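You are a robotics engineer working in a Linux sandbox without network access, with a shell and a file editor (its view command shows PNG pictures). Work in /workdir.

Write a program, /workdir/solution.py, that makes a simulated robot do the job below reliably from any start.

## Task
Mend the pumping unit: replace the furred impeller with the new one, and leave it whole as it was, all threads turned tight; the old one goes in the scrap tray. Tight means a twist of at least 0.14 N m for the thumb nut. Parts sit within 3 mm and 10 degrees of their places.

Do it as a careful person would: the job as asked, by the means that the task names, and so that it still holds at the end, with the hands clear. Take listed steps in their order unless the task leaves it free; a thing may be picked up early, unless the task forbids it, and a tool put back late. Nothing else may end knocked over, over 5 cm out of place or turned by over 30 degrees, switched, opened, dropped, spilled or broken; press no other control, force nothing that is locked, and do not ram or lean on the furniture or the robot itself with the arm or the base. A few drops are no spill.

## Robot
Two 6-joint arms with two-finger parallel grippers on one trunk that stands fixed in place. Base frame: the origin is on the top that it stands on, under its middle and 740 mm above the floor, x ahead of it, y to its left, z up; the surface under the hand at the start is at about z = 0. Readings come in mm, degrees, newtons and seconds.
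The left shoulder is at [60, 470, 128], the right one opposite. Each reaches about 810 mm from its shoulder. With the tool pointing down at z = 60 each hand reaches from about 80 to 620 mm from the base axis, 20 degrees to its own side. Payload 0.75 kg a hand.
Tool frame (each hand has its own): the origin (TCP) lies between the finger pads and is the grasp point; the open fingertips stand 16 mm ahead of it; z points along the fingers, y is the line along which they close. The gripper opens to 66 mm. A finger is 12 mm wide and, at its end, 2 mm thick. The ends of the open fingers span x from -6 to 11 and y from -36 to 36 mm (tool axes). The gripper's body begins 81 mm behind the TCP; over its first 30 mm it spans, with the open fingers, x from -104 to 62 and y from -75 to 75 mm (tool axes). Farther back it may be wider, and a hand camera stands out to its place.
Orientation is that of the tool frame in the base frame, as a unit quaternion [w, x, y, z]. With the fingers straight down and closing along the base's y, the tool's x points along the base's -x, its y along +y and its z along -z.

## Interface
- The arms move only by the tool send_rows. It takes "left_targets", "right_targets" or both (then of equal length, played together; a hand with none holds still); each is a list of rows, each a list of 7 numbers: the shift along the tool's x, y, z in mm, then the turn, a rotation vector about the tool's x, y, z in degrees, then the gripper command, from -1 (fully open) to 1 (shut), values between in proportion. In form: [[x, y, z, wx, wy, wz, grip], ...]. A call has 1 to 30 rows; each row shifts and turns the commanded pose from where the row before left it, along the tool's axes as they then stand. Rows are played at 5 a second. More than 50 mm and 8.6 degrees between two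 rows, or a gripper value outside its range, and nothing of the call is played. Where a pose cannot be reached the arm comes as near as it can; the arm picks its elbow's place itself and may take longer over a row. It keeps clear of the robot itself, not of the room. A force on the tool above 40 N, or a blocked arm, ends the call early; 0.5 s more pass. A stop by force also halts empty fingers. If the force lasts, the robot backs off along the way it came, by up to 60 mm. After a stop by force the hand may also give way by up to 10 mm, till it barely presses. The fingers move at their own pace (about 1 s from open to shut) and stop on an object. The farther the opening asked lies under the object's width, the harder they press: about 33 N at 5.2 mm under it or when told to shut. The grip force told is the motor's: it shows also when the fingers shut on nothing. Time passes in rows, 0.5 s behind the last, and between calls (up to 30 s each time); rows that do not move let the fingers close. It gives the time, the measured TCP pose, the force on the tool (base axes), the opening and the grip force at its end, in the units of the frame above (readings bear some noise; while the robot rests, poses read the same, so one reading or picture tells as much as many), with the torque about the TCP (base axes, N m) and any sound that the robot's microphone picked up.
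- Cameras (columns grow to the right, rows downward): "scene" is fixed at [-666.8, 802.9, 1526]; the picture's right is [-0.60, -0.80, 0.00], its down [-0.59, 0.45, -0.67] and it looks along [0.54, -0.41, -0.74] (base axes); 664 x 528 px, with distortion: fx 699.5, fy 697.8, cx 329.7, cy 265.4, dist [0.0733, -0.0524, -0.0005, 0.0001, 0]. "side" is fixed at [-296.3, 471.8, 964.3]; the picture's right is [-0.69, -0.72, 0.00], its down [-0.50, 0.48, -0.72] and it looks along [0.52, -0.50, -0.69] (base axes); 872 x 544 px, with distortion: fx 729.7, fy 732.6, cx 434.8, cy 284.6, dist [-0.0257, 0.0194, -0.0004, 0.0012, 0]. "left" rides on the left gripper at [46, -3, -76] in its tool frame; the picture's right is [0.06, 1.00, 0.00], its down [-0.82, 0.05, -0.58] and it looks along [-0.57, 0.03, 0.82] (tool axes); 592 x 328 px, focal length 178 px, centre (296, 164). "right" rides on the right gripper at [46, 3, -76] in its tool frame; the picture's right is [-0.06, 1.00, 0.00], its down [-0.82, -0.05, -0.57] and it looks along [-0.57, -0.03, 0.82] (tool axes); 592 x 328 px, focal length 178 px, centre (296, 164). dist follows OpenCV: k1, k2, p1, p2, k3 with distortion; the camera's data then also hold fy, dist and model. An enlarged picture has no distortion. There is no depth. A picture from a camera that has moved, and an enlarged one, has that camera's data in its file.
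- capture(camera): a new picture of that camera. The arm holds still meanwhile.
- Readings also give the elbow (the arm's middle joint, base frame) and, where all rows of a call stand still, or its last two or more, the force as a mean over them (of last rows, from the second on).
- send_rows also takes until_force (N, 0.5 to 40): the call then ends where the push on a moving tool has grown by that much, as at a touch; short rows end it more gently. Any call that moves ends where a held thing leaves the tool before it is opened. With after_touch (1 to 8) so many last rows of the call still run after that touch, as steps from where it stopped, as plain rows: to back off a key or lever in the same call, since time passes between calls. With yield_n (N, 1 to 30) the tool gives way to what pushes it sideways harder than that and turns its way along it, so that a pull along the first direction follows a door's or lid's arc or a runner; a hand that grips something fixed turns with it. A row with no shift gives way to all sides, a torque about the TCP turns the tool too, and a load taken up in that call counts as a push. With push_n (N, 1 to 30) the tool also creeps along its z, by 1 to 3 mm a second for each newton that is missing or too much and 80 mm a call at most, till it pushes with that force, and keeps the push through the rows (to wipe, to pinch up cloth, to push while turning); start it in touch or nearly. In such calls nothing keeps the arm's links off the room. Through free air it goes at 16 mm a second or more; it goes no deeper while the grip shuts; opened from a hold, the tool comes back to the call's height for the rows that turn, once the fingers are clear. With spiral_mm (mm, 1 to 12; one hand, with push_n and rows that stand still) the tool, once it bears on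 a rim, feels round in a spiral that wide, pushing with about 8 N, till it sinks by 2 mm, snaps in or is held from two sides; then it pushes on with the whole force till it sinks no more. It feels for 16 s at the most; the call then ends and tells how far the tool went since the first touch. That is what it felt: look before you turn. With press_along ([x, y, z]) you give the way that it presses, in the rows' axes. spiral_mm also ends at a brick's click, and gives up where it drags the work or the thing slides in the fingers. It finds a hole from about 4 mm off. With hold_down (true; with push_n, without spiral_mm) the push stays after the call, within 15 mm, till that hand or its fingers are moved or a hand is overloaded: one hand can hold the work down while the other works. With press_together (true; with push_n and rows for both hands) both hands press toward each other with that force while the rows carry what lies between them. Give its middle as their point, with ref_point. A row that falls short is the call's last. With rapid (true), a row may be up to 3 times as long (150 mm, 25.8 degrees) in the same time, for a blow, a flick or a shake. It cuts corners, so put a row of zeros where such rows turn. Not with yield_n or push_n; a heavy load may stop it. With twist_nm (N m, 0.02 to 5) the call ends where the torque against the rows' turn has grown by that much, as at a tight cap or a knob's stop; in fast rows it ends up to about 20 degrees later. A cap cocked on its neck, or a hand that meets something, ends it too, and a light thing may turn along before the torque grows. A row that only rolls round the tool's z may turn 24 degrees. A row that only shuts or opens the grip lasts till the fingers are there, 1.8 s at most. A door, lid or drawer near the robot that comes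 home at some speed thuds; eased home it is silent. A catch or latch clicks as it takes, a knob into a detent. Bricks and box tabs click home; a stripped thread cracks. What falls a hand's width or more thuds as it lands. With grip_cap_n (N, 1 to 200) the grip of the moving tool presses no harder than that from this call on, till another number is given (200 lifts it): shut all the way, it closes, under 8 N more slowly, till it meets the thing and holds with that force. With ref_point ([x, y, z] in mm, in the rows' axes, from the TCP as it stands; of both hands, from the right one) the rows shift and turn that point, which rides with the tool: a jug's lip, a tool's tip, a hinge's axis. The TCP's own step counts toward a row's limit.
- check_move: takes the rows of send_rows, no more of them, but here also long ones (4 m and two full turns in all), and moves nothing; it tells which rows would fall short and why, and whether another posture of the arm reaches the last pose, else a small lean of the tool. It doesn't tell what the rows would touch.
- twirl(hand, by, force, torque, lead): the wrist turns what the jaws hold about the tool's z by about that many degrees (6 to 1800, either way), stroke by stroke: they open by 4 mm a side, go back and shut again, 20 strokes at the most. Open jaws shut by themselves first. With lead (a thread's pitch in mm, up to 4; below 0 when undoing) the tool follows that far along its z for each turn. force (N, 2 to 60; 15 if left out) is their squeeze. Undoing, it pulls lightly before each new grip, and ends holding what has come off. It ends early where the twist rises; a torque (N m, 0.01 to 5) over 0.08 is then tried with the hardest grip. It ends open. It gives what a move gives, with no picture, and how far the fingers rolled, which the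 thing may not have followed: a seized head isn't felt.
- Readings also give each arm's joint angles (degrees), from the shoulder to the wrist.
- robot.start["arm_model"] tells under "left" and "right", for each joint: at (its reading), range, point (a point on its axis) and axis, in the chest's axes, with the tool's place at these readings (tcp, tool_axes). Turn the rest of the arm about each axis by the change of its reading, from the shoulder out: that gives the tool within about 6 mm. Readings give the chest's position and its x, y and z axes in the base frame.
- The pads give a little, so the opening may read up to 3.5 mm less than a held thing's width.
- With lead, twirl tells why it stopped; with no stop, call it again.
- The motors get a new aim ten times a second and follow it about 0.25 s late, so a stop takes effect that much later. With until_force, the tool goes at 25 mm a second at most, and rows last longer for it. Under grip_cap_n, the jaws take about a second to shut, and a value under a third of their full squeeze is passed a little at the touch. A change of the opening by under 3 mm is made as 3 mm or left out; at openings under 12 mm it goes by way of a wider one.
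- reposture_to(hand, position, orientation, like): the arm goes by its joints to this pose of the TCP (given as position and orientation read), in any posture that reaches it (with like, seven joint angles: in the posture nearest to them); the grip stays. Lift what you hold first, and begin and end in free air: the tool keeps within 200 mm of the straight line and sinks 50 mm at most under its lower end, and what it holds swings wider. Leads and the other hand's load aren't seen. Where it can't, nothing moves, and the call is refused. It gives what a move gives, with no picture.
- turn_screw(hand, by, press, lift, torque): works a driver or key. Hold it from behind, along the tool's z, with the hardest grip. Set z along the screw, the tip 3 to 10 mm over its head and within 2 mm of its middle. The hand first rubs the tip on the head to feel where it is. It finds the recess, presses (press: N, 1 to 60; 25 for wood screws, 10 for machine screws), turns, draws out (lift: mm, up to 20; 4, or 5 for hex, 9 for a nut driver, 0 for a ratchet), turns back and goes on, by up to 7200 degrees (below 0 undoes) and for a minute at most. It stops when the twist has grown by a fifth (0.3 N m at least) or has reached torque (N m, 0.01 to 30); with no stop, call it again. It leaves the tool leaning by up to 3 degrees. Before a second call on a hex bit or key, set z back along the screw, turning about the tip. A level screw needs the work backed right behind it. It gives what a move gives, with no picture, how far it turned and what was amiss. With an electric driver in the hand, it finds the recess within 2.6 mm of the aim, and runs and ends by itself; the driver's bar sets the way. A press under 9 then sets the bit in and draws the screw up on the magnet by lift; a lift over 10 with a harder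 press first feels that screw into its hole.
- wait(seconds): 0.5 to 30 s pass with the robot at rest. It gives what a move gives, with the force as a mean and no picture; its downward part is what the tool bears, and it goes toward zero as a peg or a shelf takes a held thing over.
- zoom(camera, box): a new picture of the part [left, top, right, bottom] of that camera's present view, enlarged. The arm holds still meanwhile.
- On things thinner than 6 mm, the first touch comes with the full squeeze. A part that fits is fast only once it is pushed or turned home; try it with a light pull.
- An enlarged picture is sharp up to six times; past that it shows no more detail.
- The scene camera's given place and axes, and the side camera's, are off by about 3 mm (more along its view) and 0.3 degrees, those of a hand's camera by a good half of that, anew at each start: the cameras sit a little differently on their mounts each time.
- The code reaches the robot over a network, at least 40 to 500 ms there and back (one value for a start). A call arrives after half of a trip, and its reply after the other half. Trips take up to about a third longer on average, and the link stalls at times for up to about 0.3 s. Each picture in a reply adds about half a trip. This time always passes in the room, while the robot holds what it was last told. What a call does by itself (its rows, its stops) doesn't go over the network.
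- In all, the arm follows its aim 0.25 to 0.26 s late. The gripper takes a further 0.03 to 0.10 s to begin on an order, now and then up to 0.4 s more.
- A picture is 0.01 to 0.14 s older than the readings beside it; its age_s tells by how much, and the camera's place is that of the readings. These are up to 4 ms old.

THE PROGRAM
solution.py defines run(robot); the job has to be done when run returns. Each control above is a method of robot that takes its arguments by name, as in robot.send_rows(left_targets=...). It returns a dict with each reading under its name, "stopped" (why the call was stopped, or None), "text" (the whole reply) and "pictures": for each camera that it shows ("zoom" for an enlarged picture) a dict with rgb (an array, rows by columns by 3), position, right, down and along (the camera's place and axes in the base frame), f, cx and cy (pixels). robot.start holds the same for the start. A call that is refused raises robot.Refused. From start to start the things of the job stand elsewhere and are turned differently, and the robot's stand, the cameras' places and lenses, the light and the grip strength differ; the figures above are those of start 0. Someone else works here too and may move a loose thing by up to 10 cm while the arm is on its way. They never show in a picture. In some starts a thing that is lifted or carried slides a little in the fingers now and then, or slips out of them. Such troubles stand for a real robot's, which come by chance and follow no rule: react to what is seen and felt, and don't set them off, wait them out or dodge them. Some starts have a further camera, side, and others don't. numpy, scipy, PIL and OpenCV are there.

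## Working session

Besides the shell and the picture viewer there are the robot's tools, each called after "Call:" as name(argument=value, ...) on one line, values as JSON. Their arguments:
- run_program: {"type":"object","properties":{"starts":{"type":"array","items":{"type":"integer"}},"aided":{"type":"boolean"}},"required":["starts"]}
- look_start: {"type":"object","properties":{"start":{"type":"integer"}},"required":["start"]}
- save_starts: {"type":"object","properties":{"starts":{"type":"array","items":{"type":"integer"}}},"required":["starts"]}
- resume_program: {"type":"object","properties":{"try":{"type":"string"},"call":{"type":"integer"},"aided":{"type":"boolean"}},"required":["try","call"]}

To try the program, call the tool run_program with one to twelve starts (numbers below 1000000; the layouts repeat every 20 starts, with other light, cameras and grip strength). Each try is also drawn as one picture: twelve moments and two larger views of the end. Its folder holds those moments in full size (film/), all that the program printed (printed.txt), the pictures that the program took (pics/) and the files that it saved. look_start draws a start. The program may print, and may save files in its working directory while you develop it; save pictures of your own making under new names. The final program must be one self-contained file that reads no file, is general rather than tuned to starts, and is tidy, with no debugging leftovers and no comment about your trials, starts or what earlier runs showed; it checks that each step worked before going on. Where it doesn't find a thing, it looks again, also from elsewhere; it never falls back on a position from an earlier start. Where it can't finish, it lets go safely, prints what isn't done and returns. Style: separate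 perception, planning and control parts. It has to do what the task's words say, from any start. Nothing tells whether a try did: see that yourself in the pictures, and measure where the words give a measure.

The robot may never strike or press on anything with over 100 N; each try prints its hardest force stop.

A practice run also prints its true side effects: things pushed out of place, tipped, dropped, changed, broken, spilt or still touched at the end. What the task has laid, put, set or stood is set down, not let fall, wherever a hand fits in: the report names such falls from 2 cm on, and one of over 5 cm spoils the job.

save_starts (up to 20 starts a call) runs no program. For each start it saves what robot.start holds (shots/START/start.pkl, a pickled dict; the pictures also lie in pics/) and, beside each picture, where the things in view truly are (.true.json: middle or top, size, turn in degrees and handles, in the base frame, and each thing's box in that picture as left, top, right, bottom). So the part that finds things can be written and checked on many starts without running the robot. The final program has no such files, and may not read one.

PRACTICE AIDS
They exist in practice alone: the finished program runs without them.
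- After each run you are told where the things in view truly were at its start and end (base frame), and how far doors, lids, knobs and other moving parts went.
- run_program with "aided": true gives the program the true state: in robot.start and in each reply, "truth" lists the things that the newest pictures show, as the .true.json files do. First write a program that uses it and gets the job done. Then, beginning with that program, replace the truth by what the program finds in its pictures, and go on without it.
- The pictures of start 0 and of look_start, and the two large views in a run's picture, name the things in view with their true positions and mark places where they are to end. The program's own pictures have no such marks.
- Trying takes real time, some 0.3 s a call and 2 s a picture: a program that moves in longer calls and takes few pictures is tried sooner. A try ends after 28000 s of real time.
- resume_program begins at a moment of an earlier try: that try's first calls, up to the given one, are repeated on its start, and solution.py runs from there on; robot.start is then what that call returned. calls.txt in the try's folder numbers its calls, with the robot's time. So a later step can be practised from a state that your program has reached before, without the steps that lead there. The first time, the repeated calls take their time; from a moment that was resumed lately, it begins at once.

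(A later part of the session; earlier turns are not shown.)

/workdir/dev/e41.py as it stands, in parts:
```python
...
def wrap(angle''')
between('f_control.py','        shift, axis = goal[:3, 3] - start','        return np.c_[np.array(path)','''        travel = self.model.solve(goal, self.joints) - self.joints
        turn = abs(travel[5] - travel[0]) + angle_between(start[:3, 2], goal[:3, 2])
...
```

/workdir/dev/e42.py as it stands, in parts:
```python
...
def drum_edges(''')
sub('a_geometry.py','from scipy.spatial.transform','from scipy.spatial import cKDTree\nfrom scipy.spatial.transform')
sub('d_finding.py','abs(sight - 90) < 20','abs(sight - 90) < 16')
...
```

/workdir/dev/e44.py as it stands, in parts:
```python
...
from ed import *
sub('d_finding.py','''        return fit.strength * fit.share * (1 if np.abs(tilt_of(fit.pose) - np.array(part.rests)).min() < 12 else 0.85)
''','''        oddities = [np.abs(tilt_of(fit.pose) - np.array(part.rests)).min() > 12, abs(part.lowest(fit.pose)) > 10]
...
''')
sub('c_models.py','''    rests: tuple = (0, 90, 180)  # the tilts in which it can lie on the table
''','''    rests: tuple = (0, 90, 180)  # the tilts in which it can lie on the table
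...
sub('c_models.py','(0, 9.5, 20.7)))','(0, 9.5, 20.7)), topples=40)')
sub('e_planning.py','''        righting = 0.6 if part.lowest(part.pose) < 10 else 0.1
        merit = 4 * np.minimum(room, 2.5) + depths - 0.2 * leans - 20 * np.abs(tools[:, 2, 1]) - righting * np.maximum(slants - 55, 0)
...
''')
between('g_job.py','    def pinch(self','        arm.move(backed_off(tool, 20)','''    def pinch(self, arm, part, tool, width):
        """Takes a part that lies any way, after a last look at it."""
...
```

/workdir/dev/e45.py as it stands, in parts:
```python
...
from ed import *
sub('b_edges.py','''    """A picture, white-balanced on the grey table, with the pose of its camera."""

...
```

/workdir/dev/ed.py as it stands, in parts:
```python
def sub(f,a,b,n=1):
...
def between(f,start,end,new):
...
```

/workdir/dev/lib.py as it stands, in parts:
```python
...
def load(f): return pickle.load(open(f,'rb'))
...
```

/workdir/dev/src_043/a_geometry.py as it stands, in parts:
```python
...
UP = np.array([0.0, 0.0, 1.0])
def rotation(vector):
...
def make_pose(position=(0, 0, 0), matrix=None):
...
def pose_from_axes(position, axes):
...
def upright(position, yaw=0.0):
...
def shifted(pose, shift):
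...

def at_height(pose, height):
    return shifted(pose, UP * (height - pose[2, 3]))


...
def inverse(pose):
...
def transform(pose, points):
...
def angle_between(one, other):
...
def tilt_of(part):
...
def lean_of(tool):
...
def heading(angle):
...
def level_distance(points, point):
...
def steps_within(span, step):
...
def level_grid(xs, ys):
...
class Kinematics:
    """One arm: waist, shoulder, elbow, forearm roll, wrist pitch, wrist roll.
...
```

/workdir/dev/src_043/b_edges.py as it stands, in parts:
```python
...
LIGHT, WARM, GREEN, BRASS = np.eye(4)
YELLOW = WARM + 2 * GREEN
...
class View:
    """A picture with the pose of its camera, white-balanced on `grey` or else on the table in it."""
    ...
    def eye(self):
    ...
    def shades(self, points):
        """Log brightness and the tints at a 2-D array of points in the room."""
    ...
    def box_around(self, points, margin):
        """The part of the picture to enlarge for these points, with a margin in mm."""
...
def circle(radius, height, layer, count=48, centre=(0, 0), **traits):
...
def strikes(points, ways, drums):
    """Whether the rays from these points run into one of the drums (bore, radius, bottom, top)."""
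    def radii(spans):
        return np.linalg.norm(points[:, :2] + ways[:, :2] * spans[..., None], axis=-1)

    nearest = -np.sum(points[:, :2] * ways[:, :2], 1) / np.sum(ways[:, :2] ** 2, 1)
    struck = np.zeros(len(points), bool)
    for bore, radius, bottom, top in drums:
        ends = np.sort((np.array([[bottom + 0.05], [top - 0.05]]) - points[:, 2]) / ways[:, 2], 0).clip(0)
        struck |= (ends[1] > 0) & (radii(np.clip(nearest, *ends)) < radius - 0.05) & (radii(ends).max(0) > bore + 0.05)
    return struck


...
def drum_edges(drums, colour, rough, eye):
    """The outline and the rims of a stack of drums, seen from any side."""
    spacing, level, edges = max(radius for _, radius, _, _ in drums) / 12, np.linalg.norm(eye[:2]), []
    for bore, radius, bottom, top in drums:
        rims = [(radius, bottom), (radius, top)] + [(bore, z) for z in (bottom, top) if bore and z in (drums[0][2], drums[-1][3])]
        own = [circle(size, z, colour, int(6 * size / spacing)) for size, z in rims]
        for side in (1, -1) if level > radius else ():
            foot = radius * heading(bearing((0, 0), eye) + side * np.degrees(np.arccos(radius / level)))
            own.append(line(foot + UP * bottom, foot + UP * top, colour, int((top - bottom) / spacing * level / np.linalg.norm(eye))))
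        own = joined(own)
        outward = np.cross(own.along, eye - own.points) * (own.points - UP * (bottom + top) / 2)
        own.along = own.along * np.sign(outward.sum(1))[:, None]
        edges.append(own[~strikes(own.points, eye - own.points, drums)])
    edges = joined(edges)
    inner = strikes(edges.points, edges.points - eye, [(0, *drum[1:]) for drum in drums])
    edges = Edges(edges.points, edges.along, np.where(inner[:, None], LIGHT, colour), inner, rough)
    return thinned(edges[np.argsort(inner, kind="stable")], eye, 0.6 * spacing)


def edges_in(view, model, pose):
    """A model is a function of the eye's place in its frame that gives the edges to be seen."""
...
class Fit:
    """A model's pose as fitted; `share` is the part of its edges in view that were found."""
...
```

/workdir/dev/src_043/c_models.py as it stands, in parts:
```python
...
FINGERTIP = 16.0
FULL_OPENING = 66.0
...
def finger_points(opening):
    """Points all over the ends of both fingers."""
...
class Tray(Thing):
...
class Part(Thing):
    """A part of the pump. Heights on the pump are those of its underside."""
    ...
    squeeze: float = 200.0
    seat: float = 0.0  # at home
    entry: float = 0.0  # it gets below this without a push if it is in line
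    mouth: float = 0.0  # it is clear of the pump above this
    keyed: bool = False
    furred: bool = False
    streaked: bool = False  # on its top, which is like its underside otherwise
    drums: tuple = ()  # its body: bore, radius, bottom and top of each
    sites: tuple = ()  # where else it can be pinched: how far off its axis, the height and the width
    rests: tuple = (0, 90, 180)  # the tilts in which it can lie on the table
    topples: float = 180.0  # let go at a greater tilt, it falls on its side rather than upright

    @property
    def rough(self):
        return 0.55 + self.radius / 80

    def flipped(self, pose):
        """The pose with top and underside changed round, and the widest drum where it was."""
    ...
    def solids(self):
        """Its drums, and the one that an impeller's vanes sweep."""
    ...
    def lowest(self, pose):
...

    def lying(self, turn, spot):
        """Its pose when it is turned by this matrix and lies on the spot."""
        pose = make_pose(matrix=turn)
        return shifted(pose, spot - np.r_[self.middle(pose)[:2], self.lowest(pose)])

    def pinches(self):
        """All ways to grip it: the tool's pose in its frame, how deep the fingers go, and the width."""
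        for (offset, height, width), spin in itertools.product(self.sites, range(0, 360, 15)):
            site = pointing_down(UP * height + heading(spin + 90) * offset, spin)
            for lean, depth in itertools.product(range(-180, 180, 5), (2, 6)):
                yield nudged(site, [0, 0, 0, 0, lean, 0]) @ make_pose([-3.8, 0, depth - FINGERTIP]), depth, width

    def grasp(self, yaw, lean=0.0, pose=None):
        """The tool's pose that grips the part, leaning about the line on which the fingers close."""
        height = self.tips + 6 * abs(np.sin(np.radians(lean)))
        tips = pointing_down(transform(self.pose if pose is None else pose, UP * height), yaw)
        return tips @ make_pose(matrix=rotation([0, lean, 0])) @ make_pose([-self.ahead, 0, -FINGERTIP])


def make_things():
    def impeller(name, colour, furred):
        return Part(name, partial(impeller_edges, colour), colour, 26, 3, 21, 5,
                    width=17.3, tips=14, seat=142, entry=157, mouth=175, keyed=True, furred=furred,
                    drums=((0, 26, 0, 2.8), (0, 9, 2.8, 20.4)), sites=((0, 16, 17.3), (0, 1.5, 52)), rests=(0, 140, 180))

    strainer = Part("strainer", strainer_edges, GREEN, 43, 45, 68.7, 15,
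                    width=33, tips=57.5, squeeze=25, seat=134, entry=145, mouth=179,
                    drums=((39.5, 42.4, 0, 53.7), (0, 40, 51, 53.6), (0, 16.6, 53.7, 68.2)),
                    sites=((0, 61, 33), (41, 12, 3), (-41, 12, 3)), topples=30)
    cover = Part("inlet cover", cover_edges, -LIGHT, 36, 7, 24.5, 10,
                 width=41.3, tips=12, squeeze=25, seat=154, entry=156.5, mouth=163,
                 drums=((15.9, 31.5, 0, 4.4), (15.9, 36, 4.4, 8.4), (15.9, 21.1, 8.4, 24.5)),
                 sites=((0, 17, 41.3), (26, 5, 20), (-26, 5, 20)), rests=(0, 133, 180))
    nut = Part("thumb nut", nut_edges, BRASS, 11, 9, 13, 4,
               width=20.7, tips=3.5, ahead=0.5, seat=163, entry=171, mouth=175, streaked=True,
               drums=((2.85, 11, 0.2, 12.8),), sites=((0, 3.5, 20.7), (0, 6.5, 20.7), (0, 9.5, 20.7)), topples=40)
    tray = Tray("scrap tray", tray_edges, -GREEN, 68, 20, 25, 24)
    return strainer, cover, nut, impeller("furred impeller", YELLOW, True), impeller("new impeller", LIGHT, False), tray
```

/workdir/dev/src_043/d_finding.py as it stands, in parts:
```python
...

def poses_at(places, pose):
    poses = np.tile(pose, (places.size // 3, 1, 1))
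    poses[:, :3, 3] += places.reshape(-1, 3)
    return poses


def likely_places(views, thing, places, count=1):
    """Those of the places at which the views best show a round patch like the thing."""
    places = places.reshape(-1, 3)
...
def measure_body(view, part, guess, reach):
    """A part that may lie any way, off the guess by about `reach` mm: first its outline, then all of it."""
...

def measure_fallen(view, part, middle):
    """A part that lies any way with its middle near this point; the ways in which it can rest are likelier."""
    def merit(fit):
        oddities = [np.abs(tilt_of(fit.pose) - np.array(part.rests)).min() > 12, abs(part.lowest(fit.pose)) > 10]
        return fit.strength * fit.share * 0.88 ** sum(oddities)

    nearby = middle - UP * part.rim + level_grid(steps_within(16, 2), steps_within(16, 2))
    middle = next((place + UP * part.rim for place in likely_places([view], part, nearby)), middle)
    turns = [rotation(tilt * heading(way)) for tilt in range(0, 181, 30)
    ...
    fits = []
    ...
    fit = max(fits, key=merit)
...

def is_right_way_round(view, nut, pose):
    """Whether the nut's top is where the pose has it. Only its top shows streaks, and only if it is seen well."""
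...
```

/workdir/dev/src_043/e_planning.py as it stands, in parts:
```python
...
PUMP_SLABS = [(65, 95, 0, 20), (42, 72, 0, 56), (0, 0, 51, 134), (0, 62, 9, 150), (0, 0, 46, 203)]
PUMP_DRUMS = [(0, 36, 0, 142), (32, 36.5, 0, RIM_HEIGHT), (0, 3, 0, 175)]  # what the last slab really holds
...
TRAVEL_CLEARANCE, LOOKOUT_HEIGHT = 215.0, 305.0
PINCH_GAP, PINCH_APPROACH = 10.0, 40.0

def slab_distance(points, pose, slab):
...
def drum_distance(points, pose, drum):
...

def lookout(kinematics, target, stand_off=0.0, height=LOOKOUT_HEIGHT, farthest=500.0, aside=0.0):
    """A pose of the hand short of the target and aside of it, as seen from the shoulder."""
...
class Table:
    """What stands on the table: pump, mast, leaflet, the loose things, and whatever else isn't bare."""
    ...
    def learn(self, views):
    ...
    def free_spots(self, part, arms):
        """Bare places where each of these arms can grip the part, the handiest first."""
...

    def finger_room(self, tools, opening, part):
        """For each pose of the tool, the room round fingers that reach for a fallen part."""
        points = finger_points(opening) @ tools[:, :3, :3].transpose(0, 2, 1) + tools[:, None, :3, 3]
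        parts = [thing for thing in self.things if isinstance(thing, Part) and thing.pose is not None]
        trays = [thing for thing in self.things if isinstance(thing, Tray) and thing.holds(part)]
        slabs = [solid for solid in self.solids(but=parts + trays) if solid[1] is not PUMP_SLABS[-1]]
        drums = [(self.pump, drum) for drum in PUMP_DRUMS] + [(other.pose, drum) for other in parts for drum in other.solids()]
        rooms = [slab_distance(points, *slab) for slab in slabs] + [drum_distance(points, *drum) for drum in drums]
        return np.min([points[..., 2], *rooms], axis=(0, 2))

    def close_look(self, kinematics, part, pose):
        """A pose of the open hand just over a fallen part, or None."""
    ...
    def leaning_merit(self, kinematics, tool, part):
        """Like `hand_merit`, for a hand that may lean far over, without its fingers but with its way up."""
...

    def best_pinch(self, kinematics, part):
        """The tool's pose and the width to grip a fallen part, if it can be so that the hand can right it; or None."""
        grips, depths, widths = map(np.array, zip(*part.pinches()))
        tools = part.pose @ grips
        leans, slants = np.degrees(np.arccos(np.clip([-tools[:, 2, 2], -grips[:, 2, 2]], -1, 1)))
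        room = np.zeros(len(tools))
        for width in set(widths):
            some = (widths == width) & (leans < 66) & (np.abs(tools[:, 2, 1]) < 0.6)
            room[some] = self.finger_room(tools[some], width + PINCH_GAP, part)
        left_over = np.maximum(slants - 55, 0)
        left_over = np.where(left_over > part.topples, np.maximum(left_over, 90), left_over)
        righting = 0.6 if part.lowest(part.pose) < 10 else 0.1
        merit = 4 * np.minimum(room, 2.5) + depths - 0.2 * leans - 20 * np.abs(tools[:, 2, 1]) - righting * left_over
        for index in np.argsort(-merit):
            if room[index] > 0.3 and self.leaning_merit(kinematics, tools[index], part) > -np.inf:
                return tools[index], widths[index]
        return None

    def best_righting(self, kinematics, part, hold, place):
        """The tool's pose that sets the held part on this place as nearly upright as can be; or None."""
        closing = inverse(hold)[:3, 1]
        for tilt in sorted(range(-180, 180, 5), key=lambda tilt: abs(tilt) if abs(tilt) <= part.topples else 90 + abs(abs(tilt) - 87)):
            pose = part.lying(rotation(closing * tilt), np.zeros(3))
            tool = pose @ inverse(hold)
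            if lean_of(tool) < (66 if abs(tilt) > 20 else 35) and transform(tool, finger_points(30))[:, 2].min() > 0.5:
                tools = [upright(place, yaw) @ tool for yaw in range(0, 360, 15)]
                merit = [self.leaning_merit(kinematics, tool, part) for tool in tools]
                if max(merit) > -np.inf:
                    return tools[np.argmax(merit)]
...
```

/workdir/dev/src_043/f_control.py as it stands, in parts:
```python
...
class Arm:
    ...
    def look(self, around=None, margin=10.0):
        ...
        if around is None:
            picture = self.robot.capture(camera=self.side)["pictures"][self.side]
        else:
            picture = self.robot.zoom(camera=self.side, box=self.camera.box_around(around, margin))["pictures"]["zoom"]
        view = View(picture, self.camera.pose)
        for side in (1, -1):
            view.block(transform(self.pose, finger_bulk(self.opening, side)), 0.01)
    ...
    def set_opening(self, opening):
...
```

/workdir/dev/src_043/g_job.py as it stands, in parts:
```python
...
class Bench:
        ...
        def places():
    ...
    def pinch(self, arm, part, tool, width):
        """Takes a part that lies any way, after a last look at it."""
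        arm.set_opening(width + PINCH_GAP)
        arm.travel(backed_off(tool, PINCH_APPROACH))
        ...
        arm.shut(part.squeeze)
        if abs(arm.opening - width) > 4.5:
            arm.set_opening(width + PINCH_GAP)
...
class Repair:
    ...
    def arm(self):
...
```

```bash
cd /workdir && cat > /tmp/e1.py <<'E'
import sys; sys.path.insert(0,'dev')
from ed import *
# grey
sub('f_control.py','''            picture = self.robot.capture(camera=self.side)["pictures"][self.side]
        else:
            picture = self.robot.zoom(camera=self.side, box=self.camera.box_around(around, margin))["pictures"]["zoom"]
        view = View(picture, self.camera.pose)
''','''            view = View(self.robot.capture(camera=self.side)["pictures"][self.side], self.camera.pose)
            self.camera.grey = view.grey
        else:
            reply = self.robot.zoom(camera=self.side, box=self.camera.box_around(around, margin))
            view = View(reply["pictures"]["zoom"], self.camera.pose, self.camera.grey)
''')
# bore rims
between('b_edges.py','    for bore, radius, bottom, top in drums:\n        rims','        for side in (1, -1) if level','''    for (bore, radius, bottom, top), under in zip(drums, ((0,), *drums)):
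        own = [circle(radius, z, colour, int(6 * radius / spacing)) for z in (bottom, top)]
        mouths = [bottom] * (bore != under[0]) + [top] * (top == drums[-1][3]) if bore else []
        own += [circle(bore, z, colour, int(6 * bore / spacing), either=True) for z in mouths]
''')
sub('b_edges.py','inner = strikes(edges.points, edges.points - eye,','inner = edges.either | strikes(edges.points, edges.points - eye,')
# parts
sub('c_models.py','''    sites: tuple = ()  # where else it can be pinched: how far off its axis, the height and the width
''','''    tint: tuple = (0, 0)  # how warm and how green it is
    sites: tuple = ()  # where it can be pinched: how far off its axis, from and to what height, and the width
    skews: tuple = (0,)  # by what angles the fingers may close askew to its cross-section
''')
between('c_models.py','    def pinches(self):','    def grasp(self','''    def pinches(self):
        """For each way to turn the fingers: the width between them, their poses in its frame, and how well these hold."""
        shifts = np.array(list(itertools.product((-6.8, -3.8, -0.8), [0], np.array([-3, 0, 2, 4, 6]) - FINGERTIP)))
        for (offset, bottom, top, width), skew, lean in itertools.product(self.sites, self.skews, range(-180, 180, 10)):
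            turn = rotation([skew, 0, 0]) @ rotation([0, lean, 0])
            wall = np.vstack([circle(width / 2, z, LIGHT, 24).points for z in np.linspace(-0.5, 0.5, 5) * (top - bottom)]) @ turn
            x, y, z = np.moveaxis(wall - shifts[:, None], -1, 0)
            covered = np.minimum(5 - np.abs(x - 3.8), FINGERTIP - z)
            holds = np.min([np.where(side * y > y.max() - 0.3, covered, 0).max(1) for side in (1, -1)], 0)
            tools = poses_at(shifts @ turn.T, make_pose([0, offset, (bottom + top) / 2], turn))
            for spin in range(0, 360, 15):
                yield 2 * y.max(), upright((0, 0, 0), spin) @ tools, holds

''')
between('c_models.py','def make_things():',None,'''def make_things():
    def impeller(name, colour, tint, furred):
        return Part(name, partial(impeller_edges, colour), colour, 26, 3, 21, 5,
                    width=17.3, tips=14, seat=142, entry=157, mouth=175, keyed=True, furred=furred,
                    drums=((0, 26, 0, 2.8), (0, 9, 2.8, 20.4)), tint=tint,
                    sites=((0, 13, 19, 17.3), (0, 1, 2, 52)), rests=(0, 140, 180))

    strainer = Part("strainer", strainer_edges, GREEN, 43, 45, 68.7, 15,
                    width=33, tips=57.5, squeeze=25, seat=134, entry=145, mouth=179,
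                    drums=((39.5, 42.4, 0, 53.7), (0, 40, 51, 53.6), (0, 16.6, 53.7, 68.2)), tint=(-0.23, 0.48),
                    sites=((0, 59, 63, 33), (41, 12, 12, 3), (-41, 12, 12, 3)), topples=30)
    cover = Part("inlet cover", cover_edges, -LIGHT, 36, 7, 24.5, 10,
                 width=41.3, tips=12, squeeze=25, seat=154, entry=156.5, mouth=163,
                 drums=((26, 29.3, 0, 4.4), (15.9, 36, 4.4, 8.4), (15.9, 21.1, 8.4, 24.5)), tint=(-0.06, -0.02),
                 sites=((0, 14, 20, 41.3), (0, 1, 3, 58.6), (26, 5, 5, 20), (-26, 5, 5, 20)), rests=(0, 133, 180))
    nut = Part("thumb nut", nut_edges, BRASS, 11, 9, 13, 4,
               width=20.7, tips=3.5, ahead=0.5, seat=163, entry=171, mouth=175, streaked=True,
               drums=((2.85, 11, 0.2, 12.8),), tint=(0.78, 0.12),
               sites=((0, 0.5, 12.5, 21),), skews=(0, 25, -25, 60, -60, 90), topples=40)
    tray = Tray("scrap tray", tray_edges, -GREEN, 68, 20, 25, 24)
    old, new = impeller("furred impeller", YELLOW, (0.5, 0), True), impeller("new impeller", LIGHT, (0, 0), False)
    return strainer, cover, nut, old, new, tray
''')
sub('d_finding.py','''def poses_at(places, pose):
    poses = np.tile(pose, (places.size // 3, 1, 1))
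    poses[:, :3, 3] += places.reshape(-1, 3)
    return poses


''','')
sub('a_geometry.py','''def at_height(pose''','''def poses_at(places, pose):
    """The pose shifted by each of these vectors."""
    poses = np.tile(pose, (places.size // 3, 1, 1))
    poses[:, :3, 3] += places.reshape(-1, 3)
    return poses


def at_height(pose''')
E
python3 /tmp/e1.py && grep -n "def finger_points" -A8 src/c_models.py; python3 dev/rec.py '042_*' | cut -c1-420
```

```text
27:def finger_points(opening):
28-    """Points all over the ends of both fingers."""
29-    back = np.array([0, 3, 7, 12, 18, 26, 35, 45])[:, None]
30-    points = [[-1.1, 0, 0] + back * [-0.44, 0, -1], [8.85, 0, 0] + back * [0.25, 0, -1], [3.8, 0, 0] + back * [0, 0, -1]]
31-    points = np.vstack(points + [inner + [0, 2, 0] + back * [0, 0.2, 0] for inner in points]) + [0, opening / 2, FINGERTIP]
32-    return np.vstack([points, points * [1, -1, 1]])
33-
34-
35-def finger_edges(opening, eye):
== 042_start1
43 strai: !is nowhere to  !is nowhere to  !is nowhere to  = False TRUE [707.0, 173.0] z-18.0 y129.0 t90
198 inlet: [223 z30 t116 0.78/140 T 243,111 z151 t21] w41.3 L52 s65 !fingers missed [291 z167 t20 0.91/150 T 243,111 z151 t21] w41.3 L2 s20 ->0 = True TRUE [102.0, 149.0] z0.0 y172.0 t0
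339 inlet: = True TRUE [489.0, 133.0] z0.0 y-129.0 t0
413 thumb: [432 z161 t89 0.88/106 T 258,83 z145 t90] w20.7 L1 s90 ->85 [466 z10 t91 0.96/117 T 105,143 z0 t90] w20.7 L16 s75 ->35 = True TRUE [95.0, 148.0] z0.0 y99.0 t0
525 furre: = True TRUE [231.0, 241.0] z0.0 y-86.0 t0
555 furre: = True TRUE [289.0, -79.0] z0.0 y-5.0 t0
585 new: [603 z21 t180 0.97/76 T 524,-35 z0 t180] w52.0 L55 s125 ->80 [632 z22 t136 0.98/90 T 188,302 z-19 t135] w52.0 L56 s80 ->35 = True TRUE [253.0, 282.0] z0.0 y46.0 t0
== 042_start2
43 strai: [57 z72 t173 0.92/137 T 289,164 z-5 t172] w3 L13 s160 ->105 [85 z45 t89 0.96/122 T 184,220 z-1 t89] w33 L34 s55 !isn't where it [98 z71 t178 0.91/133 T 270,223 z0 t180] w3 L18 s160 ->105 [135 z46 t91 0.97/91 T 162,214 z-2 t90] w33 L36 s55 ->20 = True TRUE [166.0, 228.0] z0.0 y88.0 t0
179 strai: [191 z70 t180 0.96/172 T 266,-100 z0 t180] w3 L20 s160 ->105 [222 z44 t90 0.97/89 T 157,194 z-11 t89] w33 L35 s55 ->20 = True TRUE [163.0, 228.0] z0.0 y160.0 t0
266 inlet: [284 z121 t3 0.76/132 T 268,251 z0 t180] !is out of reac [320 z134 t178 0.79/142 T 268,251 z0 t180] !is out of reac [334 z144 t43 0.75/132 T 268,251 z0 t180] !is out of reac = False TRUE [268.0, 251.0] z0.0 y19.0 t180
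391 thumb: !is nowhere to  !is nowhere to  [793 z2 t86 0.78/91 T -72,59 z-3 t90] !is out of reac = False TRUE [-72.0, 59.0] z-3.0 y53.0 t90
== 042_start3
43 strai: [57 z45 t92 0.96/92 T 178,237 z-1 t89] w33 L34 s65 ->25 = True TRUE [271.0, 276.0] z0.0 y78.0 t0
105 strai: [119 z69 t150 0.99/141 T 381,116 z0 t180] w3 L15 s135 ->85 [149 z72 t178 0.93/134 T 216,262 z0 t180] w3 L18 s160 ->105 [178 z45 t91 1.00/91 T 221,256 z-17 t90] w33 L36 s55 ->20 = True TRUE [242.0, 260.0] z0.0 y-165.0 t0
224 inlet: [244 z22 t173 0.78/142 T 124,-40 z0 t180] w20.0 L13 s160 ->110 [294 z-20 t140 0.81/139 T 73,218 z0 t180] !is out of reac [322 z-28 t146 0.76/136 T 73,218 z0 t180] !is out of reac [373 z132 t179 0.78/141 T 73,218 z0 t180] !is out of reac = False TRUE [73.0, 218.0] z0.0 y-62.0 t180
430 thumb: [451 z8 t176 0.94/120] w20.7 L32 s145 ->100 [481 z7 t173 0.92/114] w20.7 L28 s145 !fingers missed [512 z8 t171 0.94/117] w20.7 L26 s145 !fingers missed [541 z11 t177 0.95/120 T 68,177 z0 t180] w20.7 L32 s145 !arm met someth = False TRUE [68.0, 176.0] z0.0 y-77.0 t180
578 furre: = True
649 furre: [665 z166 t117 0.84/85] w52.0 L6 s115 ->70 [695 z22 t136 0.97/92] w52.0 L46 s90 ->45 = True
746 new: [762 z158 t147 0.90/65] !is out of reac [772 z154 t11 0.75/82] w17.3 L2 s10 !fingers missed = True
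== 042_start4
44 strai: !is nowhere to  !is nowhere to  !is nowhere to  = False TRUE [667.0, -1625.0] z-758.0 y-129.0 t90
198 inlet: !is nowhere to  [394 z17 t123 0.51/33] w41.3 L23 s80 !fingers missed [413 z33 t125 0.47/87] w41.3 L25 s65 !isn't where it = False
477 thumb: [496 z163 t136 0.98/132] !is out of reac [512 z163 t136 0.99/132] !is out of reac [528 z163 t136 0.98/130] !is out of reac = False !fingers missed !fingers missed !fingers missed = False
627 new: = True
== 042_start5
44 strai: !is nowhere to  !is nowhere to  !is nowhere to  = False TRUE [-283.0, 1001.0] z-757.0 y-162.0 t90
198 inlet: [215 z130 t142 0.81/134 T -50,-163 z0 t0] !is out of reac [226 z133 t144 0.78/137 T -50,-163 z0 t0] !is out of reac [237 z130 t179 0.83/148 T -50,-163 z0 t0] !is out of reac = False TRUE [-50.0, -163.0] z0.0 y-78.0 t0
294 thumb: = True TRUE [136.0, 36.0] z144.0 y-164.0 t25 !fingers missed [324 z146 t11 0.88/106 T 136,36 z143 t24] !is out of reac [339 z140 t92 0.76/93 T 136,36 z143 t24] !is out of reac !fingers missed !fingers missed
412 furre: [431 z117 t134 0.77/80 T 144,36 z132 t80] !is out of reac [456 z174 t122 0.76/77 T 144,36 z132 t80] w52.0 L2 s120 !fingers missed [480 z178 t41 0.85/112 T 138,43 z133 t79] w52.0 L2 s40 !fingers missed = False TRUE [136.0, 44.0] z132.0 y-108.0 t80
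505 new: [533 z23 t135 0.97/89 T 419,-199 z-19 t135] w52.0 L56 s80 ->35 = True TRUE [209.0, -124.0] z0.0 y-81.0 t0
== 042_start6
42 strai: [53 z43 t89 0.93/96 T 482,57 z-17 t90] w33 L28 s65 ->25 !slipped out of = True TRUE [477.0, 78.0] z0.0 y-175.0 t0
115 strai: = True TRUE [300.0, 100.0] z135.0 y85.0 t0
157 inlet: [231 z26 t152 0.57/96 T 77,-29 z0 t180] w41.3 L34 s40 !fingers missed [259 z25 t128 0.57/109 T 77,-29 z0 t180] !is out of reac [269 z34 t124 0.68/134 T 77,-29 z0 t180] !is out of reac = False TRUE [77.0, -29.0] z0.0 y-171.0 t180
329 thumb: [347 z160 t147 0.97/129 T 288,116 z144 t151] !is out of reac [363 z160 t148 0.97/128 T 288,116 z144 t151] !is out of reac [378 z160 t148 0.98/128 T 288,116 z144 t151] !is out of reac = False TRUE [288.0, 116.0] z144.0 y-173.0 t151
407 furre: [524 z30 t142 0.78/79] w52.0 L25 s160 !arm met someth [661 z51 t131 0.79/78] !is out of reac [747 z16 t146 0.79/75] !is out of reac = False
== 042_start7
44 strai: !is nowhere to  !is nowhere to  !is nowhere to  = False
205 inlet: [221 z33 t122 0.36/68] !is out of reac [233 z17 t123 0.53/95] !is out of reac [245 z-3 t121 0.51/92] !is out of reac = False
306 thumb: [326 z12 t89 1.00/122] w20.7 L34 s55 ->25 = True
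386 furre: [400 z46 t61 0.36/43] w52.0 L1 s100 ->40 = True
450 furre: !is nowhere to  !is nowhere to  !is nowhere to  = False
699 new: [755 z168 t139 0.93/63] w52.0 L6 s140 !isn't where it [769 z181 t132 0.79/73] w52.0 L12 s140 !isn't where it [808 z201 t176 0.76/71] w52.0 L2 s175 !isn't where it = False
== 042_start8
46 strai: !is nowhere to  !is nowhere to  !is nowhere to  = False TRUE [-72.0, 268.0] z0.0 y6.0 t180
206 inlet: [243 z37 t122 0.47/91 T -294,-842 z-740 t180] !is out of reac [255 z38 t122 0.56/99 T -294,-842 z-740 t180] !is out of reac [267 z36 t117 0.62/109 T -294,-842 z-740 t180] !is out of reac = False TRUE [-294.0, -842.0] z-740.0 y96.0 t180
328 thumb: [345 z18 t78 0.54/63 T 187,-15 z145 t90] !is out of reac [359 z25 t87 0.48/52 T 187,-15 z145 t90] !is out of reac [373 z26 t87 0.52/50 T 187,-15 z145 t90] !is out of reac = False TRUE [187.0, -15.0] z145.0 y82.0 t90
401 furre: [417 z30 t59 0.76/92 T 206,-20 z127 t106] !is out of reac [431 z34 t119 0.39/40] w52.0 L10 s90 ->35 = True
478 furre: !is nowhere to  [625 z11 t88 0.44/45] !is out of reac !is nowhere to  = False
721 new: [743 z22 t135 0.96/97] w52.0 L48 s90 ->45 = True
== 042_start9
42 strai: [56 z72 t170 0.90/146 T 387,199 z-8 t170] w3 L12 s160 ->105 [88 z45 t91 0.98/93 T 258,290 z-6 t90] w33 L36 s55 ->20 = True TRUE [255.0, 278.0] z0.0 y180.0 t0
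134 strai: [148 z70 t179 0.95/134 T 467,177 z0 t180] w3 L19 s160 ->105 [178 z45 t91 0.97/91 T 245,266 z-5 t90] w33 L36 s55 ->25 = True TRUE [270.0, 272.0] z0.0 y166.0 t0
223 inlet: !is nowhere to  [371 z132 t152 0.78/141 T 760,88 z0 t180] !is out of reac !is nowhere to  = False TRUE [760.0, 88.0] z0.0 y-26.0 t180
536 thumb: = True TRUE [307.0, 81.0] z142.0 y55.0 t126 !fingers missed [566 z8 t86 0.74/57 T 307,81 z142 t126] !is out of reac !fingers missed
608 furre: [622 z64 t61 0.38/46] w52.0 L54 s125 ->75 = True
667 furre: [684 z8 t174 0.95/57] !is out of reac [708 z22 t136 0.98/90] w52.0 L57 s80 !fingers missed [736 z23 t150 1.00/92] w52.0 L60 s90 !fingers missed = False
== 042_start10
42 strai: [59 z46 t90 0.98/93 T 581,-481 z-5 t90] w33 L35 s55 ->25 = True TRUE [256.0, -188.0] z0.0 y-131.0 t0
127 strai: [142 z46 t90 0.94/113 T 81,165 z-5 t90] w33 L25 s65 ->25 = True TRUE [238.0, 272.0] z0.0 y-105.0 t0
186 inlet: [208 z19 t170 0.81/145] w20.0 L15 s155 ->105 [243 z138 t154 0.76/133 T 82,199 z0 t180] !is out of reac [258 z134 t153 0.77/138 T 82,199 z0 t180] !is out of reac [273 z122 t2 0.78/134 T 82,199 z0 t180] !is out of reac = False TRUE [82.0, 199.0] z0.0 y-99.0 t180
329 thumb: [349 z152 t165 0.89/100 T 185,114 z145 t179] !is out of reac [365 z153 t165 0.89/99 T 185,114 z145 t179] !is out of reac [380 z152 t166 0.89/107 T 185,114 z145 t179] !is out of reac = False TRUE [185.0, 114.0] z145.0 y25.0 t179
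405 furre: [420 z164 t59 0.89/114 T 211,89 z137 t60] w52.0 L5 s55 ->20 !arm met someth ->20 ->20 [456 z13 t28 0.96/103 T 31,167 z-5 t28] w52.0 L2 s30 ->15 !arm met someth = False TRUE [68.0, 192.0] z23.0 y-146.0 t10 ->15 ->15 ->15
528 new: = True
```

```bash
cd /workdir && cat > /tmp/e2.py <<'E'
import sys; sys.path.insert(0,'dev')
from ed import *
between('e_planning.py','    def finger_room(self','    def close_look','''    def finger_room(self, tools, opening, part):
        """For each pose of the tool, the room round fingers that reach for a fallen part."""
        points = finger_points(opening) @ tools[:, :3, :3].transpose(0, 2, 1) + tools[:, None, :3, 3]
        parts = [thing for thing in self.things if isinstance(thing, Part) and thing.pose is not None]
        trays = [thing for thing in self.things if isinstance(thing, Tray) and thing.holds(part)]
        slabs = [solid for solid in self.solids(but=parts + trays) if solid[1] is not PUMP_SLABS[-1]]
        drums = [(self.pump, drum) for drum in PUMP_DRUMS] + [(other.pose, drum) for other in parts for drum in other.solids()]
        rooms = [slab_distance(points, *slab) for slab in slabs] + [drum_distance(points, *drum) for drum in drums]
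        return np.min([points[..., 2], *rooms], axis=(0, 2))

''')
between('e_planning.py','    def best_pinch(self',None,'''    def best_pinch(self, kinematics, part):
        """The tool's pose and the width to grip a fallen part, if it can be so that the hand can right it; or None."""
        plans, righting = [], 0.6 if part.lowest(part.pose) < 10 else 0.1
        for width, grips, holds in part.pinches():
            tools, holds = part.pose @ grips[holds > 1.9], holds[holds > 1.9]
            if len(tools) and lean_of(tools[0]) < 66 and abs(tools[0, 2, 1]) < 0.6:
                room = self.finger_room(tools, pinch_opening(width), part)
                merit = np.where(room > 0.3, 4 * np.minimum(room, 2.5) + 2.5 * holds, -np.inf)
                left_over = max(lean_of(grips[0]) - 55, abs(angle_between(grips[0, :3, 1], UP) - 90))
                merit -= 0.2 * lean_of(tools[0]) + 20 * abs(tools[0, 2, 1]) + righting * part.awkwardness(left_over)
                plans.append((merit.max(), tools[merit.argmax()], width))
        for merit, tool, width in sorted(plans, key=lambda plan: -plan[0]):
            if merit > -np.inf and self.leaning_merit(kinematics, tool, part) > -np.inf:
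                return tool, width
        return None

    def best_righting(self, kinematics, part, hold, place):
        """The tool's pose that sets the held part on this place as nearly upright as can be; or None."""
        poses = [part.lying((rotation([0, 180 + lean, 0]) @ hold[:3, :3]), np.zeros(3)) for lean in sorted(range(-65, 66, 5), key=abs)]
        for pose in sorted(poses, key=lambda pose: round(part.awkwardness(tilt_of(pose)))):
            tool = pose @ inverse(hold)
            if (lean_of(tool) < 35 or tilt_of(pose) > 18) and transform(tool, finger_points(30))[:, 2].min() > 0.5:
                tools = [upright(place, yaw) @ tool for yaw in range(0, 360, 15)]
                merit = [self.leaning_merit(kinematics, tool, part) for tool in tools]
                if max(merit) > -np.inf:
                    return tools[np.argmax(merit)]
        return None
''')
sub('e_planning.py','part.lying((rotation([0, 180 + lean, 0]) @ hold[:3, :3]), np.zeros(3)) for lean in sorted(range(-65, 66, 5), key=abs)]','part.lying(rotation([0, 180 + lean, 0]) @ hold[:3, :3]) for lean in sorted(range(-65, 66, 5), key=abs)]')
between('c_models.py','    def lying(self','    def pinches','''    def lying(self, turn):
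        """Its pose when it is turned by this matrix and lies on the origin."""
        pose = make_pose(matrix=turn)
        return shifted(pose, -np.r_[self.middle(pose)[:2], self.lowest(pose)])

    def awkwardness(self, tilt):
        """How far from upright it is left, if it is let go at this tilt."""
        return tilt if tilt <= self.topples else 90 + abs(tilt - 87)

''')
sub('e_planning.py','PINCH_GAP, PINCH_APPROACH = 10.0, 40.0','PINCH_APPROACH = 40.0')
sub('e_planning.py','def lookout(','''def pinch_opening(width):
    return min(width + 9, FULL_OPENING)


def lookout(''')
sub('g_job.py','arm.set_opening(width + PINCH_GAP)','arm.set_opening(pinch_opening(width))',2)
sub('g_job.py','if abs(arm.opening - width) > 4.5:','if not 0.45 * width - 2 < arm.opening < width + 4.5:')
# tints
between('d_finding.py','def measure_fallen(','def is_right_way_round','''def tinted_share(view, part, points):
    """How many of a 2-D array of points show the part's tint."""
    return np.mean(np.linalg.norm(view.shades(points)[..., 1:3] - part.tint, axis=-1) < 0.22)


def measure_fallen(view, part, middle):
    """A part that lies any way with its middle near this point; the ways in which it can rest are likelier."""
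    def is_tinted(pose):
        inside = 0.75 * edges_in(view, part.body_outline, pose).points + 0.25 * part.middle(np.eye(4))
        return len(inside) > 0 and tinted_share(view, part, transform(pose, inside[None])) > 0.35

    def merit(fit):
        oddities = [np.abs(tilt_of(fit.pose) - np.array(part.rests)).min() > 12, abs(part.lowest(fit.pose)) > 10]
        return fit.strength * fit.share * 0.88 ** sum(oddities)

    def fits_from(guesses, reach):
        fits = [measure_body(view, part, guess, reach) for guess in guesses]
        return [fit for fit in fits if fit.count and is_tinted(fit.pose)]

    nearby = middle + level_grid(steps_within(16, 2), steps_within(16, 2))
    middle = next((place + UP * part.rim for place in likely_places([view], part, nearby - UP * part.rim)), middle)
    turns = [rotation(tilt * heading(way)) for tilt in range(0, 181, 30)
             for way in np.linspace(0, 360, 1 + int(11 * np.sin(np.radians(tilt))), endpoint=False)]
    fits = [Fit(upright(middle - UP * part.height / 2))]
    if tinted_share(view, part, nearby) < 0.05:
        return fits[0]
    for reach in (part.radius / 2.5, part.radius / 5):
        fits += fits_from([make_pose(middle - turn @ UP * part.height / 2, turn) for turn in turns], reach)
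        fits.sort(key=merit, reverse=True)
        middle = part.middle(fits[0].pose)
    fit = max(fits + fits_from([part.flipped(fit.pose) for fit in fits[:3]], part.radius / 8), key=merit)
    if part.streaked and not is_right_way_round(view, part, fit.pose):
        fit.pose = part.flipped(fit.pose)
    return fit


''')
E
python3 /tmp/e2.py && cat > dev/t38.py <<'E'
# plan coverage for a nut in the housing
import sys; sys.path.insert(0,'dev')
from lib import *
d=load('runs/042_start6/rec.pkl'); st=d['rec'][0][2]; chest=pose_from_axes(st['chest position'],st['chest axes'])
K={s:Kinematics(st['arm_model'][s],chest) for s in ('left','right')}
rng=np.random.default_rng(int(sys.argv[1])); ok=0
for i in range(int(sys.argv[2])):
    th=make_things(); nut,old=th[2],th[3]; P=upright([rng.choice([150,200,250,300]),rng.choice([-50,0,50,100]),0],-90); T=Table(P,th); old.pose=shifted(P,UP*142)
    drums=[(P,x) for x in PUMP_DRUMS]+[(old.pose,x) for x in old.drums]
    tilt=rng.choice([0,180,90,90,rng.uniform(10,45),rng.uniform(135,170),rng.uniform(50,130)]); R=rotation(heading(rng.uniform(0,360))*tilt); way=rng.uniform(0,360)
    surf=np.vstack([circle(r,z,LIGHT,36).points for r in (11,7,3) for z in (.2,3,6.5,10,12.8)])
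    best=None
    for r in np.arange(14,24,.5):
        pose=shifted(nut.lying(R),P[:3,3]+heading(way)*r+UP*145)
        while min(drum_distance(transform(pose,surf),*x).min() for x in drums)<.05: pose=shifted(pose,UP*.5)
        if best is None or pose[2,3]<best[2,3]-.1 or (pose[2,3]<best[2,3]+.1 and rng.random()<.3): best=pose
    nut.pose=best; t=time.process_time(); arms=sorted(K.values(),key=lambda k:level_distance(P[:3,3],k.shoulder))
    plan=T.best_pinch(arms[0],nut); a=0
    if plan is None: plan=T.best_pinch(arms[1],nut); a=1
    s=f"tilt {tilt:.0f} tang {abs(best[:3,2]@heading(way+90)):.2f} r {level_distance(nut.middle(best),P[:3,3]):.1f} low {nut.lowest(best):.0f} "
    if plan:
        tool,w=plan; ok+=1; T.bare[:]=True; T.learn([]); rt=T.best_righting(arms[a],nut,inverse(tool)@nut.pose,next(T.free_spots(nut,[arms[a]])))
        s+=f"arm{a} w{w:.1f} lean {lean_of(tool):.0f} slope {tool[2,1]:.2f} room {T.finger_room(tool[None],pinch_opening(w),nut)[0]:.1f} tip {(inverse(tool)@np.r_[nut.middle(best),1])[[0,2]]} -> {tilt_of(rt@inverse(tool)@nut.pose) if rt is not None else -1:.0f}"
    print(s,'%.0fs'%(time.process_time()-t),flush=True)
print(ok)
E
python3 dev/t38.py 0 16 > /tmp/a.txt & python3 dev/t38.py 1 16; wait; cat /tmp/a.txt
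```

```text
Traceback (most recent call last):
  File "/workdir/dev/t38.py", line 18, in <module>
    plan=T.best_pinch(arms[0],nut); a=0
  File "/workdir/src/e_planning.py", line 213, in best_pinch
    room = self.finger_room(tools, pinch_opening(width), part)
  File "/workdir/src/e_planning.py", line 179, in finger_room
    trays = [thing for thing in self.things if isinstance(thing, Tray) and thing.holds(part)]
                                                                           ~~~~~~~~~~~^^^^^^
  File "/workdir/src/c_models.py", line 150, in holds
    inside = transform(inverse(self.pose), part.middle(part.pose)) - UP * part.height / 2
                       ~~~~~~~^^^^^^^^^^^
  File "/workdir/src/a_geometry.py", line 91, in inverse
    return make_pose(-pose[:3, :3].T @ pose[:3, 3], pose[:3, :3].T)
                      ~~~~^^^^^^^^
TypeError: 'NoneType' object is not subscriptable
Traceback (most recent call last):
  File "/workdir/dev/t38.py", line 18, in <module>
    plan=T.best_pinch(arms[0],nut); a=0
  File "/workdir/src/e_planning.py", line 213, in best_pinch
    room = self.finger_room(tools, pinch_opening(width), part)
  File "/workdir/src/e_planning.py", line 179, in finger_room
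    trays = [thing for thing in self.things if isinstance(thing, Tray) and thing.holds(part)]
                                                                           ~~~~~~~~~~~^^^^^^
  File "/workdir/src/c_models.py", line 150, in holds
    inside = transform(inverse(self.pose), part.middle(part.pose)) - UP * part.height / 2
                       ~~~~~~~^^^^^^^^^^^
  File "/workdir/src/a_geometry.py", line 91, in inverse
    return make_pose(-pose[:3, :3].T @ pose[:3, 3], pose[:3, :3].T)
                      ~~~~^^^^^^^^
TypeError: 'NoneType' object is not subscriptable
```

```bash
cd /workdir && sed -i 's/old.pose=shifted(P,UP\*142)/old.pose=shifted(P,UP*142); th[5].pose=upright([280,-300,0])/' dev/t38.py; python3 dev/t38.py 0 16 > /tmp/a.txt & python3 dev/t38.py 1 16; wait; cat /tmp/a.txt
```

```text
tilt 180 tang 0.00 r 20.5 low 145 arm0 w21.0 lean 0 slope 0.00 room 1.4 tip [ 6.8 19. ] -> 120 3s
tilt 180 tang 0.00 r 20.5 low 145 arm0 w21.0 lean 10 slope -0.00 room 2.0 tip [ 6.8 19. ] -> 125 3s
tilt 90 tang 0.06 r 21.0 low 145  4s
tilt 180 tang 0.00 r 20.5 low 145 arm0 w21.0 lean 0 slope 0.00 room 1.7 tip [ 6.8 19. ] -> 120 3s
tilt 180 tang 0.00 r 20.5 low 145 arm0 w21.0 lean 10 slope -0.00 room 1.4 tip [ 6.8 19. ] -> 125 3s
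tilt 0 tang 0.00 r 20.0 low 145 arm0 w21.0 lean 0 slope 0.00 room 1.7 tip [ 0.8 19. ] -> 0 2s
tilt 90 tang 0.68 r 21.0 low 152 arm0 w12.0 lean 1 slope -0.00 room 3.0 tip [ 3.8 19. ] -> 90 2s
tilt 180 tang 0.00 r 20.5 low 145 arm0 w21.0 lean 10 slope 0.00 room 1.8 tip [ 6.8 19. ] -> 125 3s
tilt 92 tang 0.92 r 21.0 low 153 arm0 w12.0 lean 3 slope -0.04 room 4.2 tip [ 3.8 19. ] -> 90 2s
tilt 90 tang 0.23 r 21.5 low 145  4s
tilt 90 tang 0.34 r 21.0 low 145  4s
tilt 180 tang 0.00 r 20.5 low 145 arm0 w21.0 lean 0 slope -0.00 room 1.6 tip [ 6.8 19. ] -> 120 3s
tilt 0 tang 0.00 r 20.0 low 145 arm0 w21.0 lean 0 slope 0.00 room 1.7 tip [ 0.8 19. ] -> 0 3s
tilt 40 tang 0.03 r 22.0 low 148 arm0 w21.0 lean 10 slope -0.03 room 2.5 tip [ 0.8 16. ] -> 0 2s
tilt 180 tang 0.00 r 20.5 low 145 arm0 w21.0 lean 0 slope -0.00 room 1.7 tip [ 6.8 19. ] -> 120 3s
tilt 90 tang 0.34 r 18.5 low 145 arm0 w21.0 lean 4 slope 0.06 room 0.3 tip [ 6.8 14. ] -> 85 3s
13
tilt 180 tang 0.00 r 20.5 low 145 arm0 w21.0 lean 0 slope 0.00 room 1.7 tip [ 6.8 19. ] -> 120 3s
tilt 90 tang 0.99 r 20.5 low 150 arm0 w12.0 lean 1 slope 0.00 room 4.2 tip [ 3.8 19. ] -> 90 2s
tilt 90 tang 0.82 r 21.5 low 154 arm0 w12.0 lean 5 slope 0.00 room 4.2 tip [ 3.8 19. ] -> 90 2s
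tilt 90 tang 0.01 r 23.0 low 145 arm0 w12.0 lean 0 slope 0.00 room 0.7 tip [ 3.8 19. ] -> 90 2s
tilt 90 tang 0.96 r 21.0 low 152 arm0 w12.0 lean 14 slope 0.00 room 4.2 tip [ 3.8 19. ] -> 90 2s
tilt 90 tang 0.18 r 21.5 low 145 arm0 w21.0 lean 20 slope -0.02 room 0.4 tip [ 6.8 16. ] -> 20 2s
tilt 180 tang 0.00 r 20.0 low 145 arm0 w21.0 lean 0 slope 0.00 room 1.7 tip [ 6.8 19. ] -> 120 3s
tilt 69 tang 0.49 r 20.5 low 146 arm0 w21.0 lean 20 slope 0.08 room 0.3 tip [ 3.8 16. ] -> 20 3s
tilt 24 tang 0.17 r 21.0 low 152 arm0 w21.0 lean 6 slope -0.01 room 3.4 tip [ 0.8 16. ] -> 0 2s
tilt 148 tang 0.39 r 20.5 low 151 arm0 w21.0 lean 8 slope 0.05 room 1.6 tip [ 0.8 16. ] -> 85 2s
tilt 90 tang 0.30 r 19.5 low 145  4s
tilt 119 tang 0.69 r 21.0 low 152 arm0 w24.1 lean 2 slope 0.01 room 2.4 tip [ 3.8 12. ] -> 85 3s
tilt 90 tang 0.92 r 21.5 low 154 arm0 w12.0 lean 4 slope 0.00 room 4.2 tip [ 3.8 19. ] -> 90 3s
tilt 44 tang 0.63 r 20.5 low 152 arm0 w24.1 lean 7 slope 0.12 room 2.4 tip [ 3.8 12. ] -> 25 2s
tilt 0 tang 0.00 r 20.0 low 145 arm0 w21.0 lean 0 slope 0.00 room 1.7 tip [ 0.8 19. ] -> 0 3s
tilt 0 tang 0.00 r 20.0 low 145 arm0 w21.0 lean 0 slope 0.00 room 1.7 tip [ 0.8 19. ] -> 0 3s
15
```

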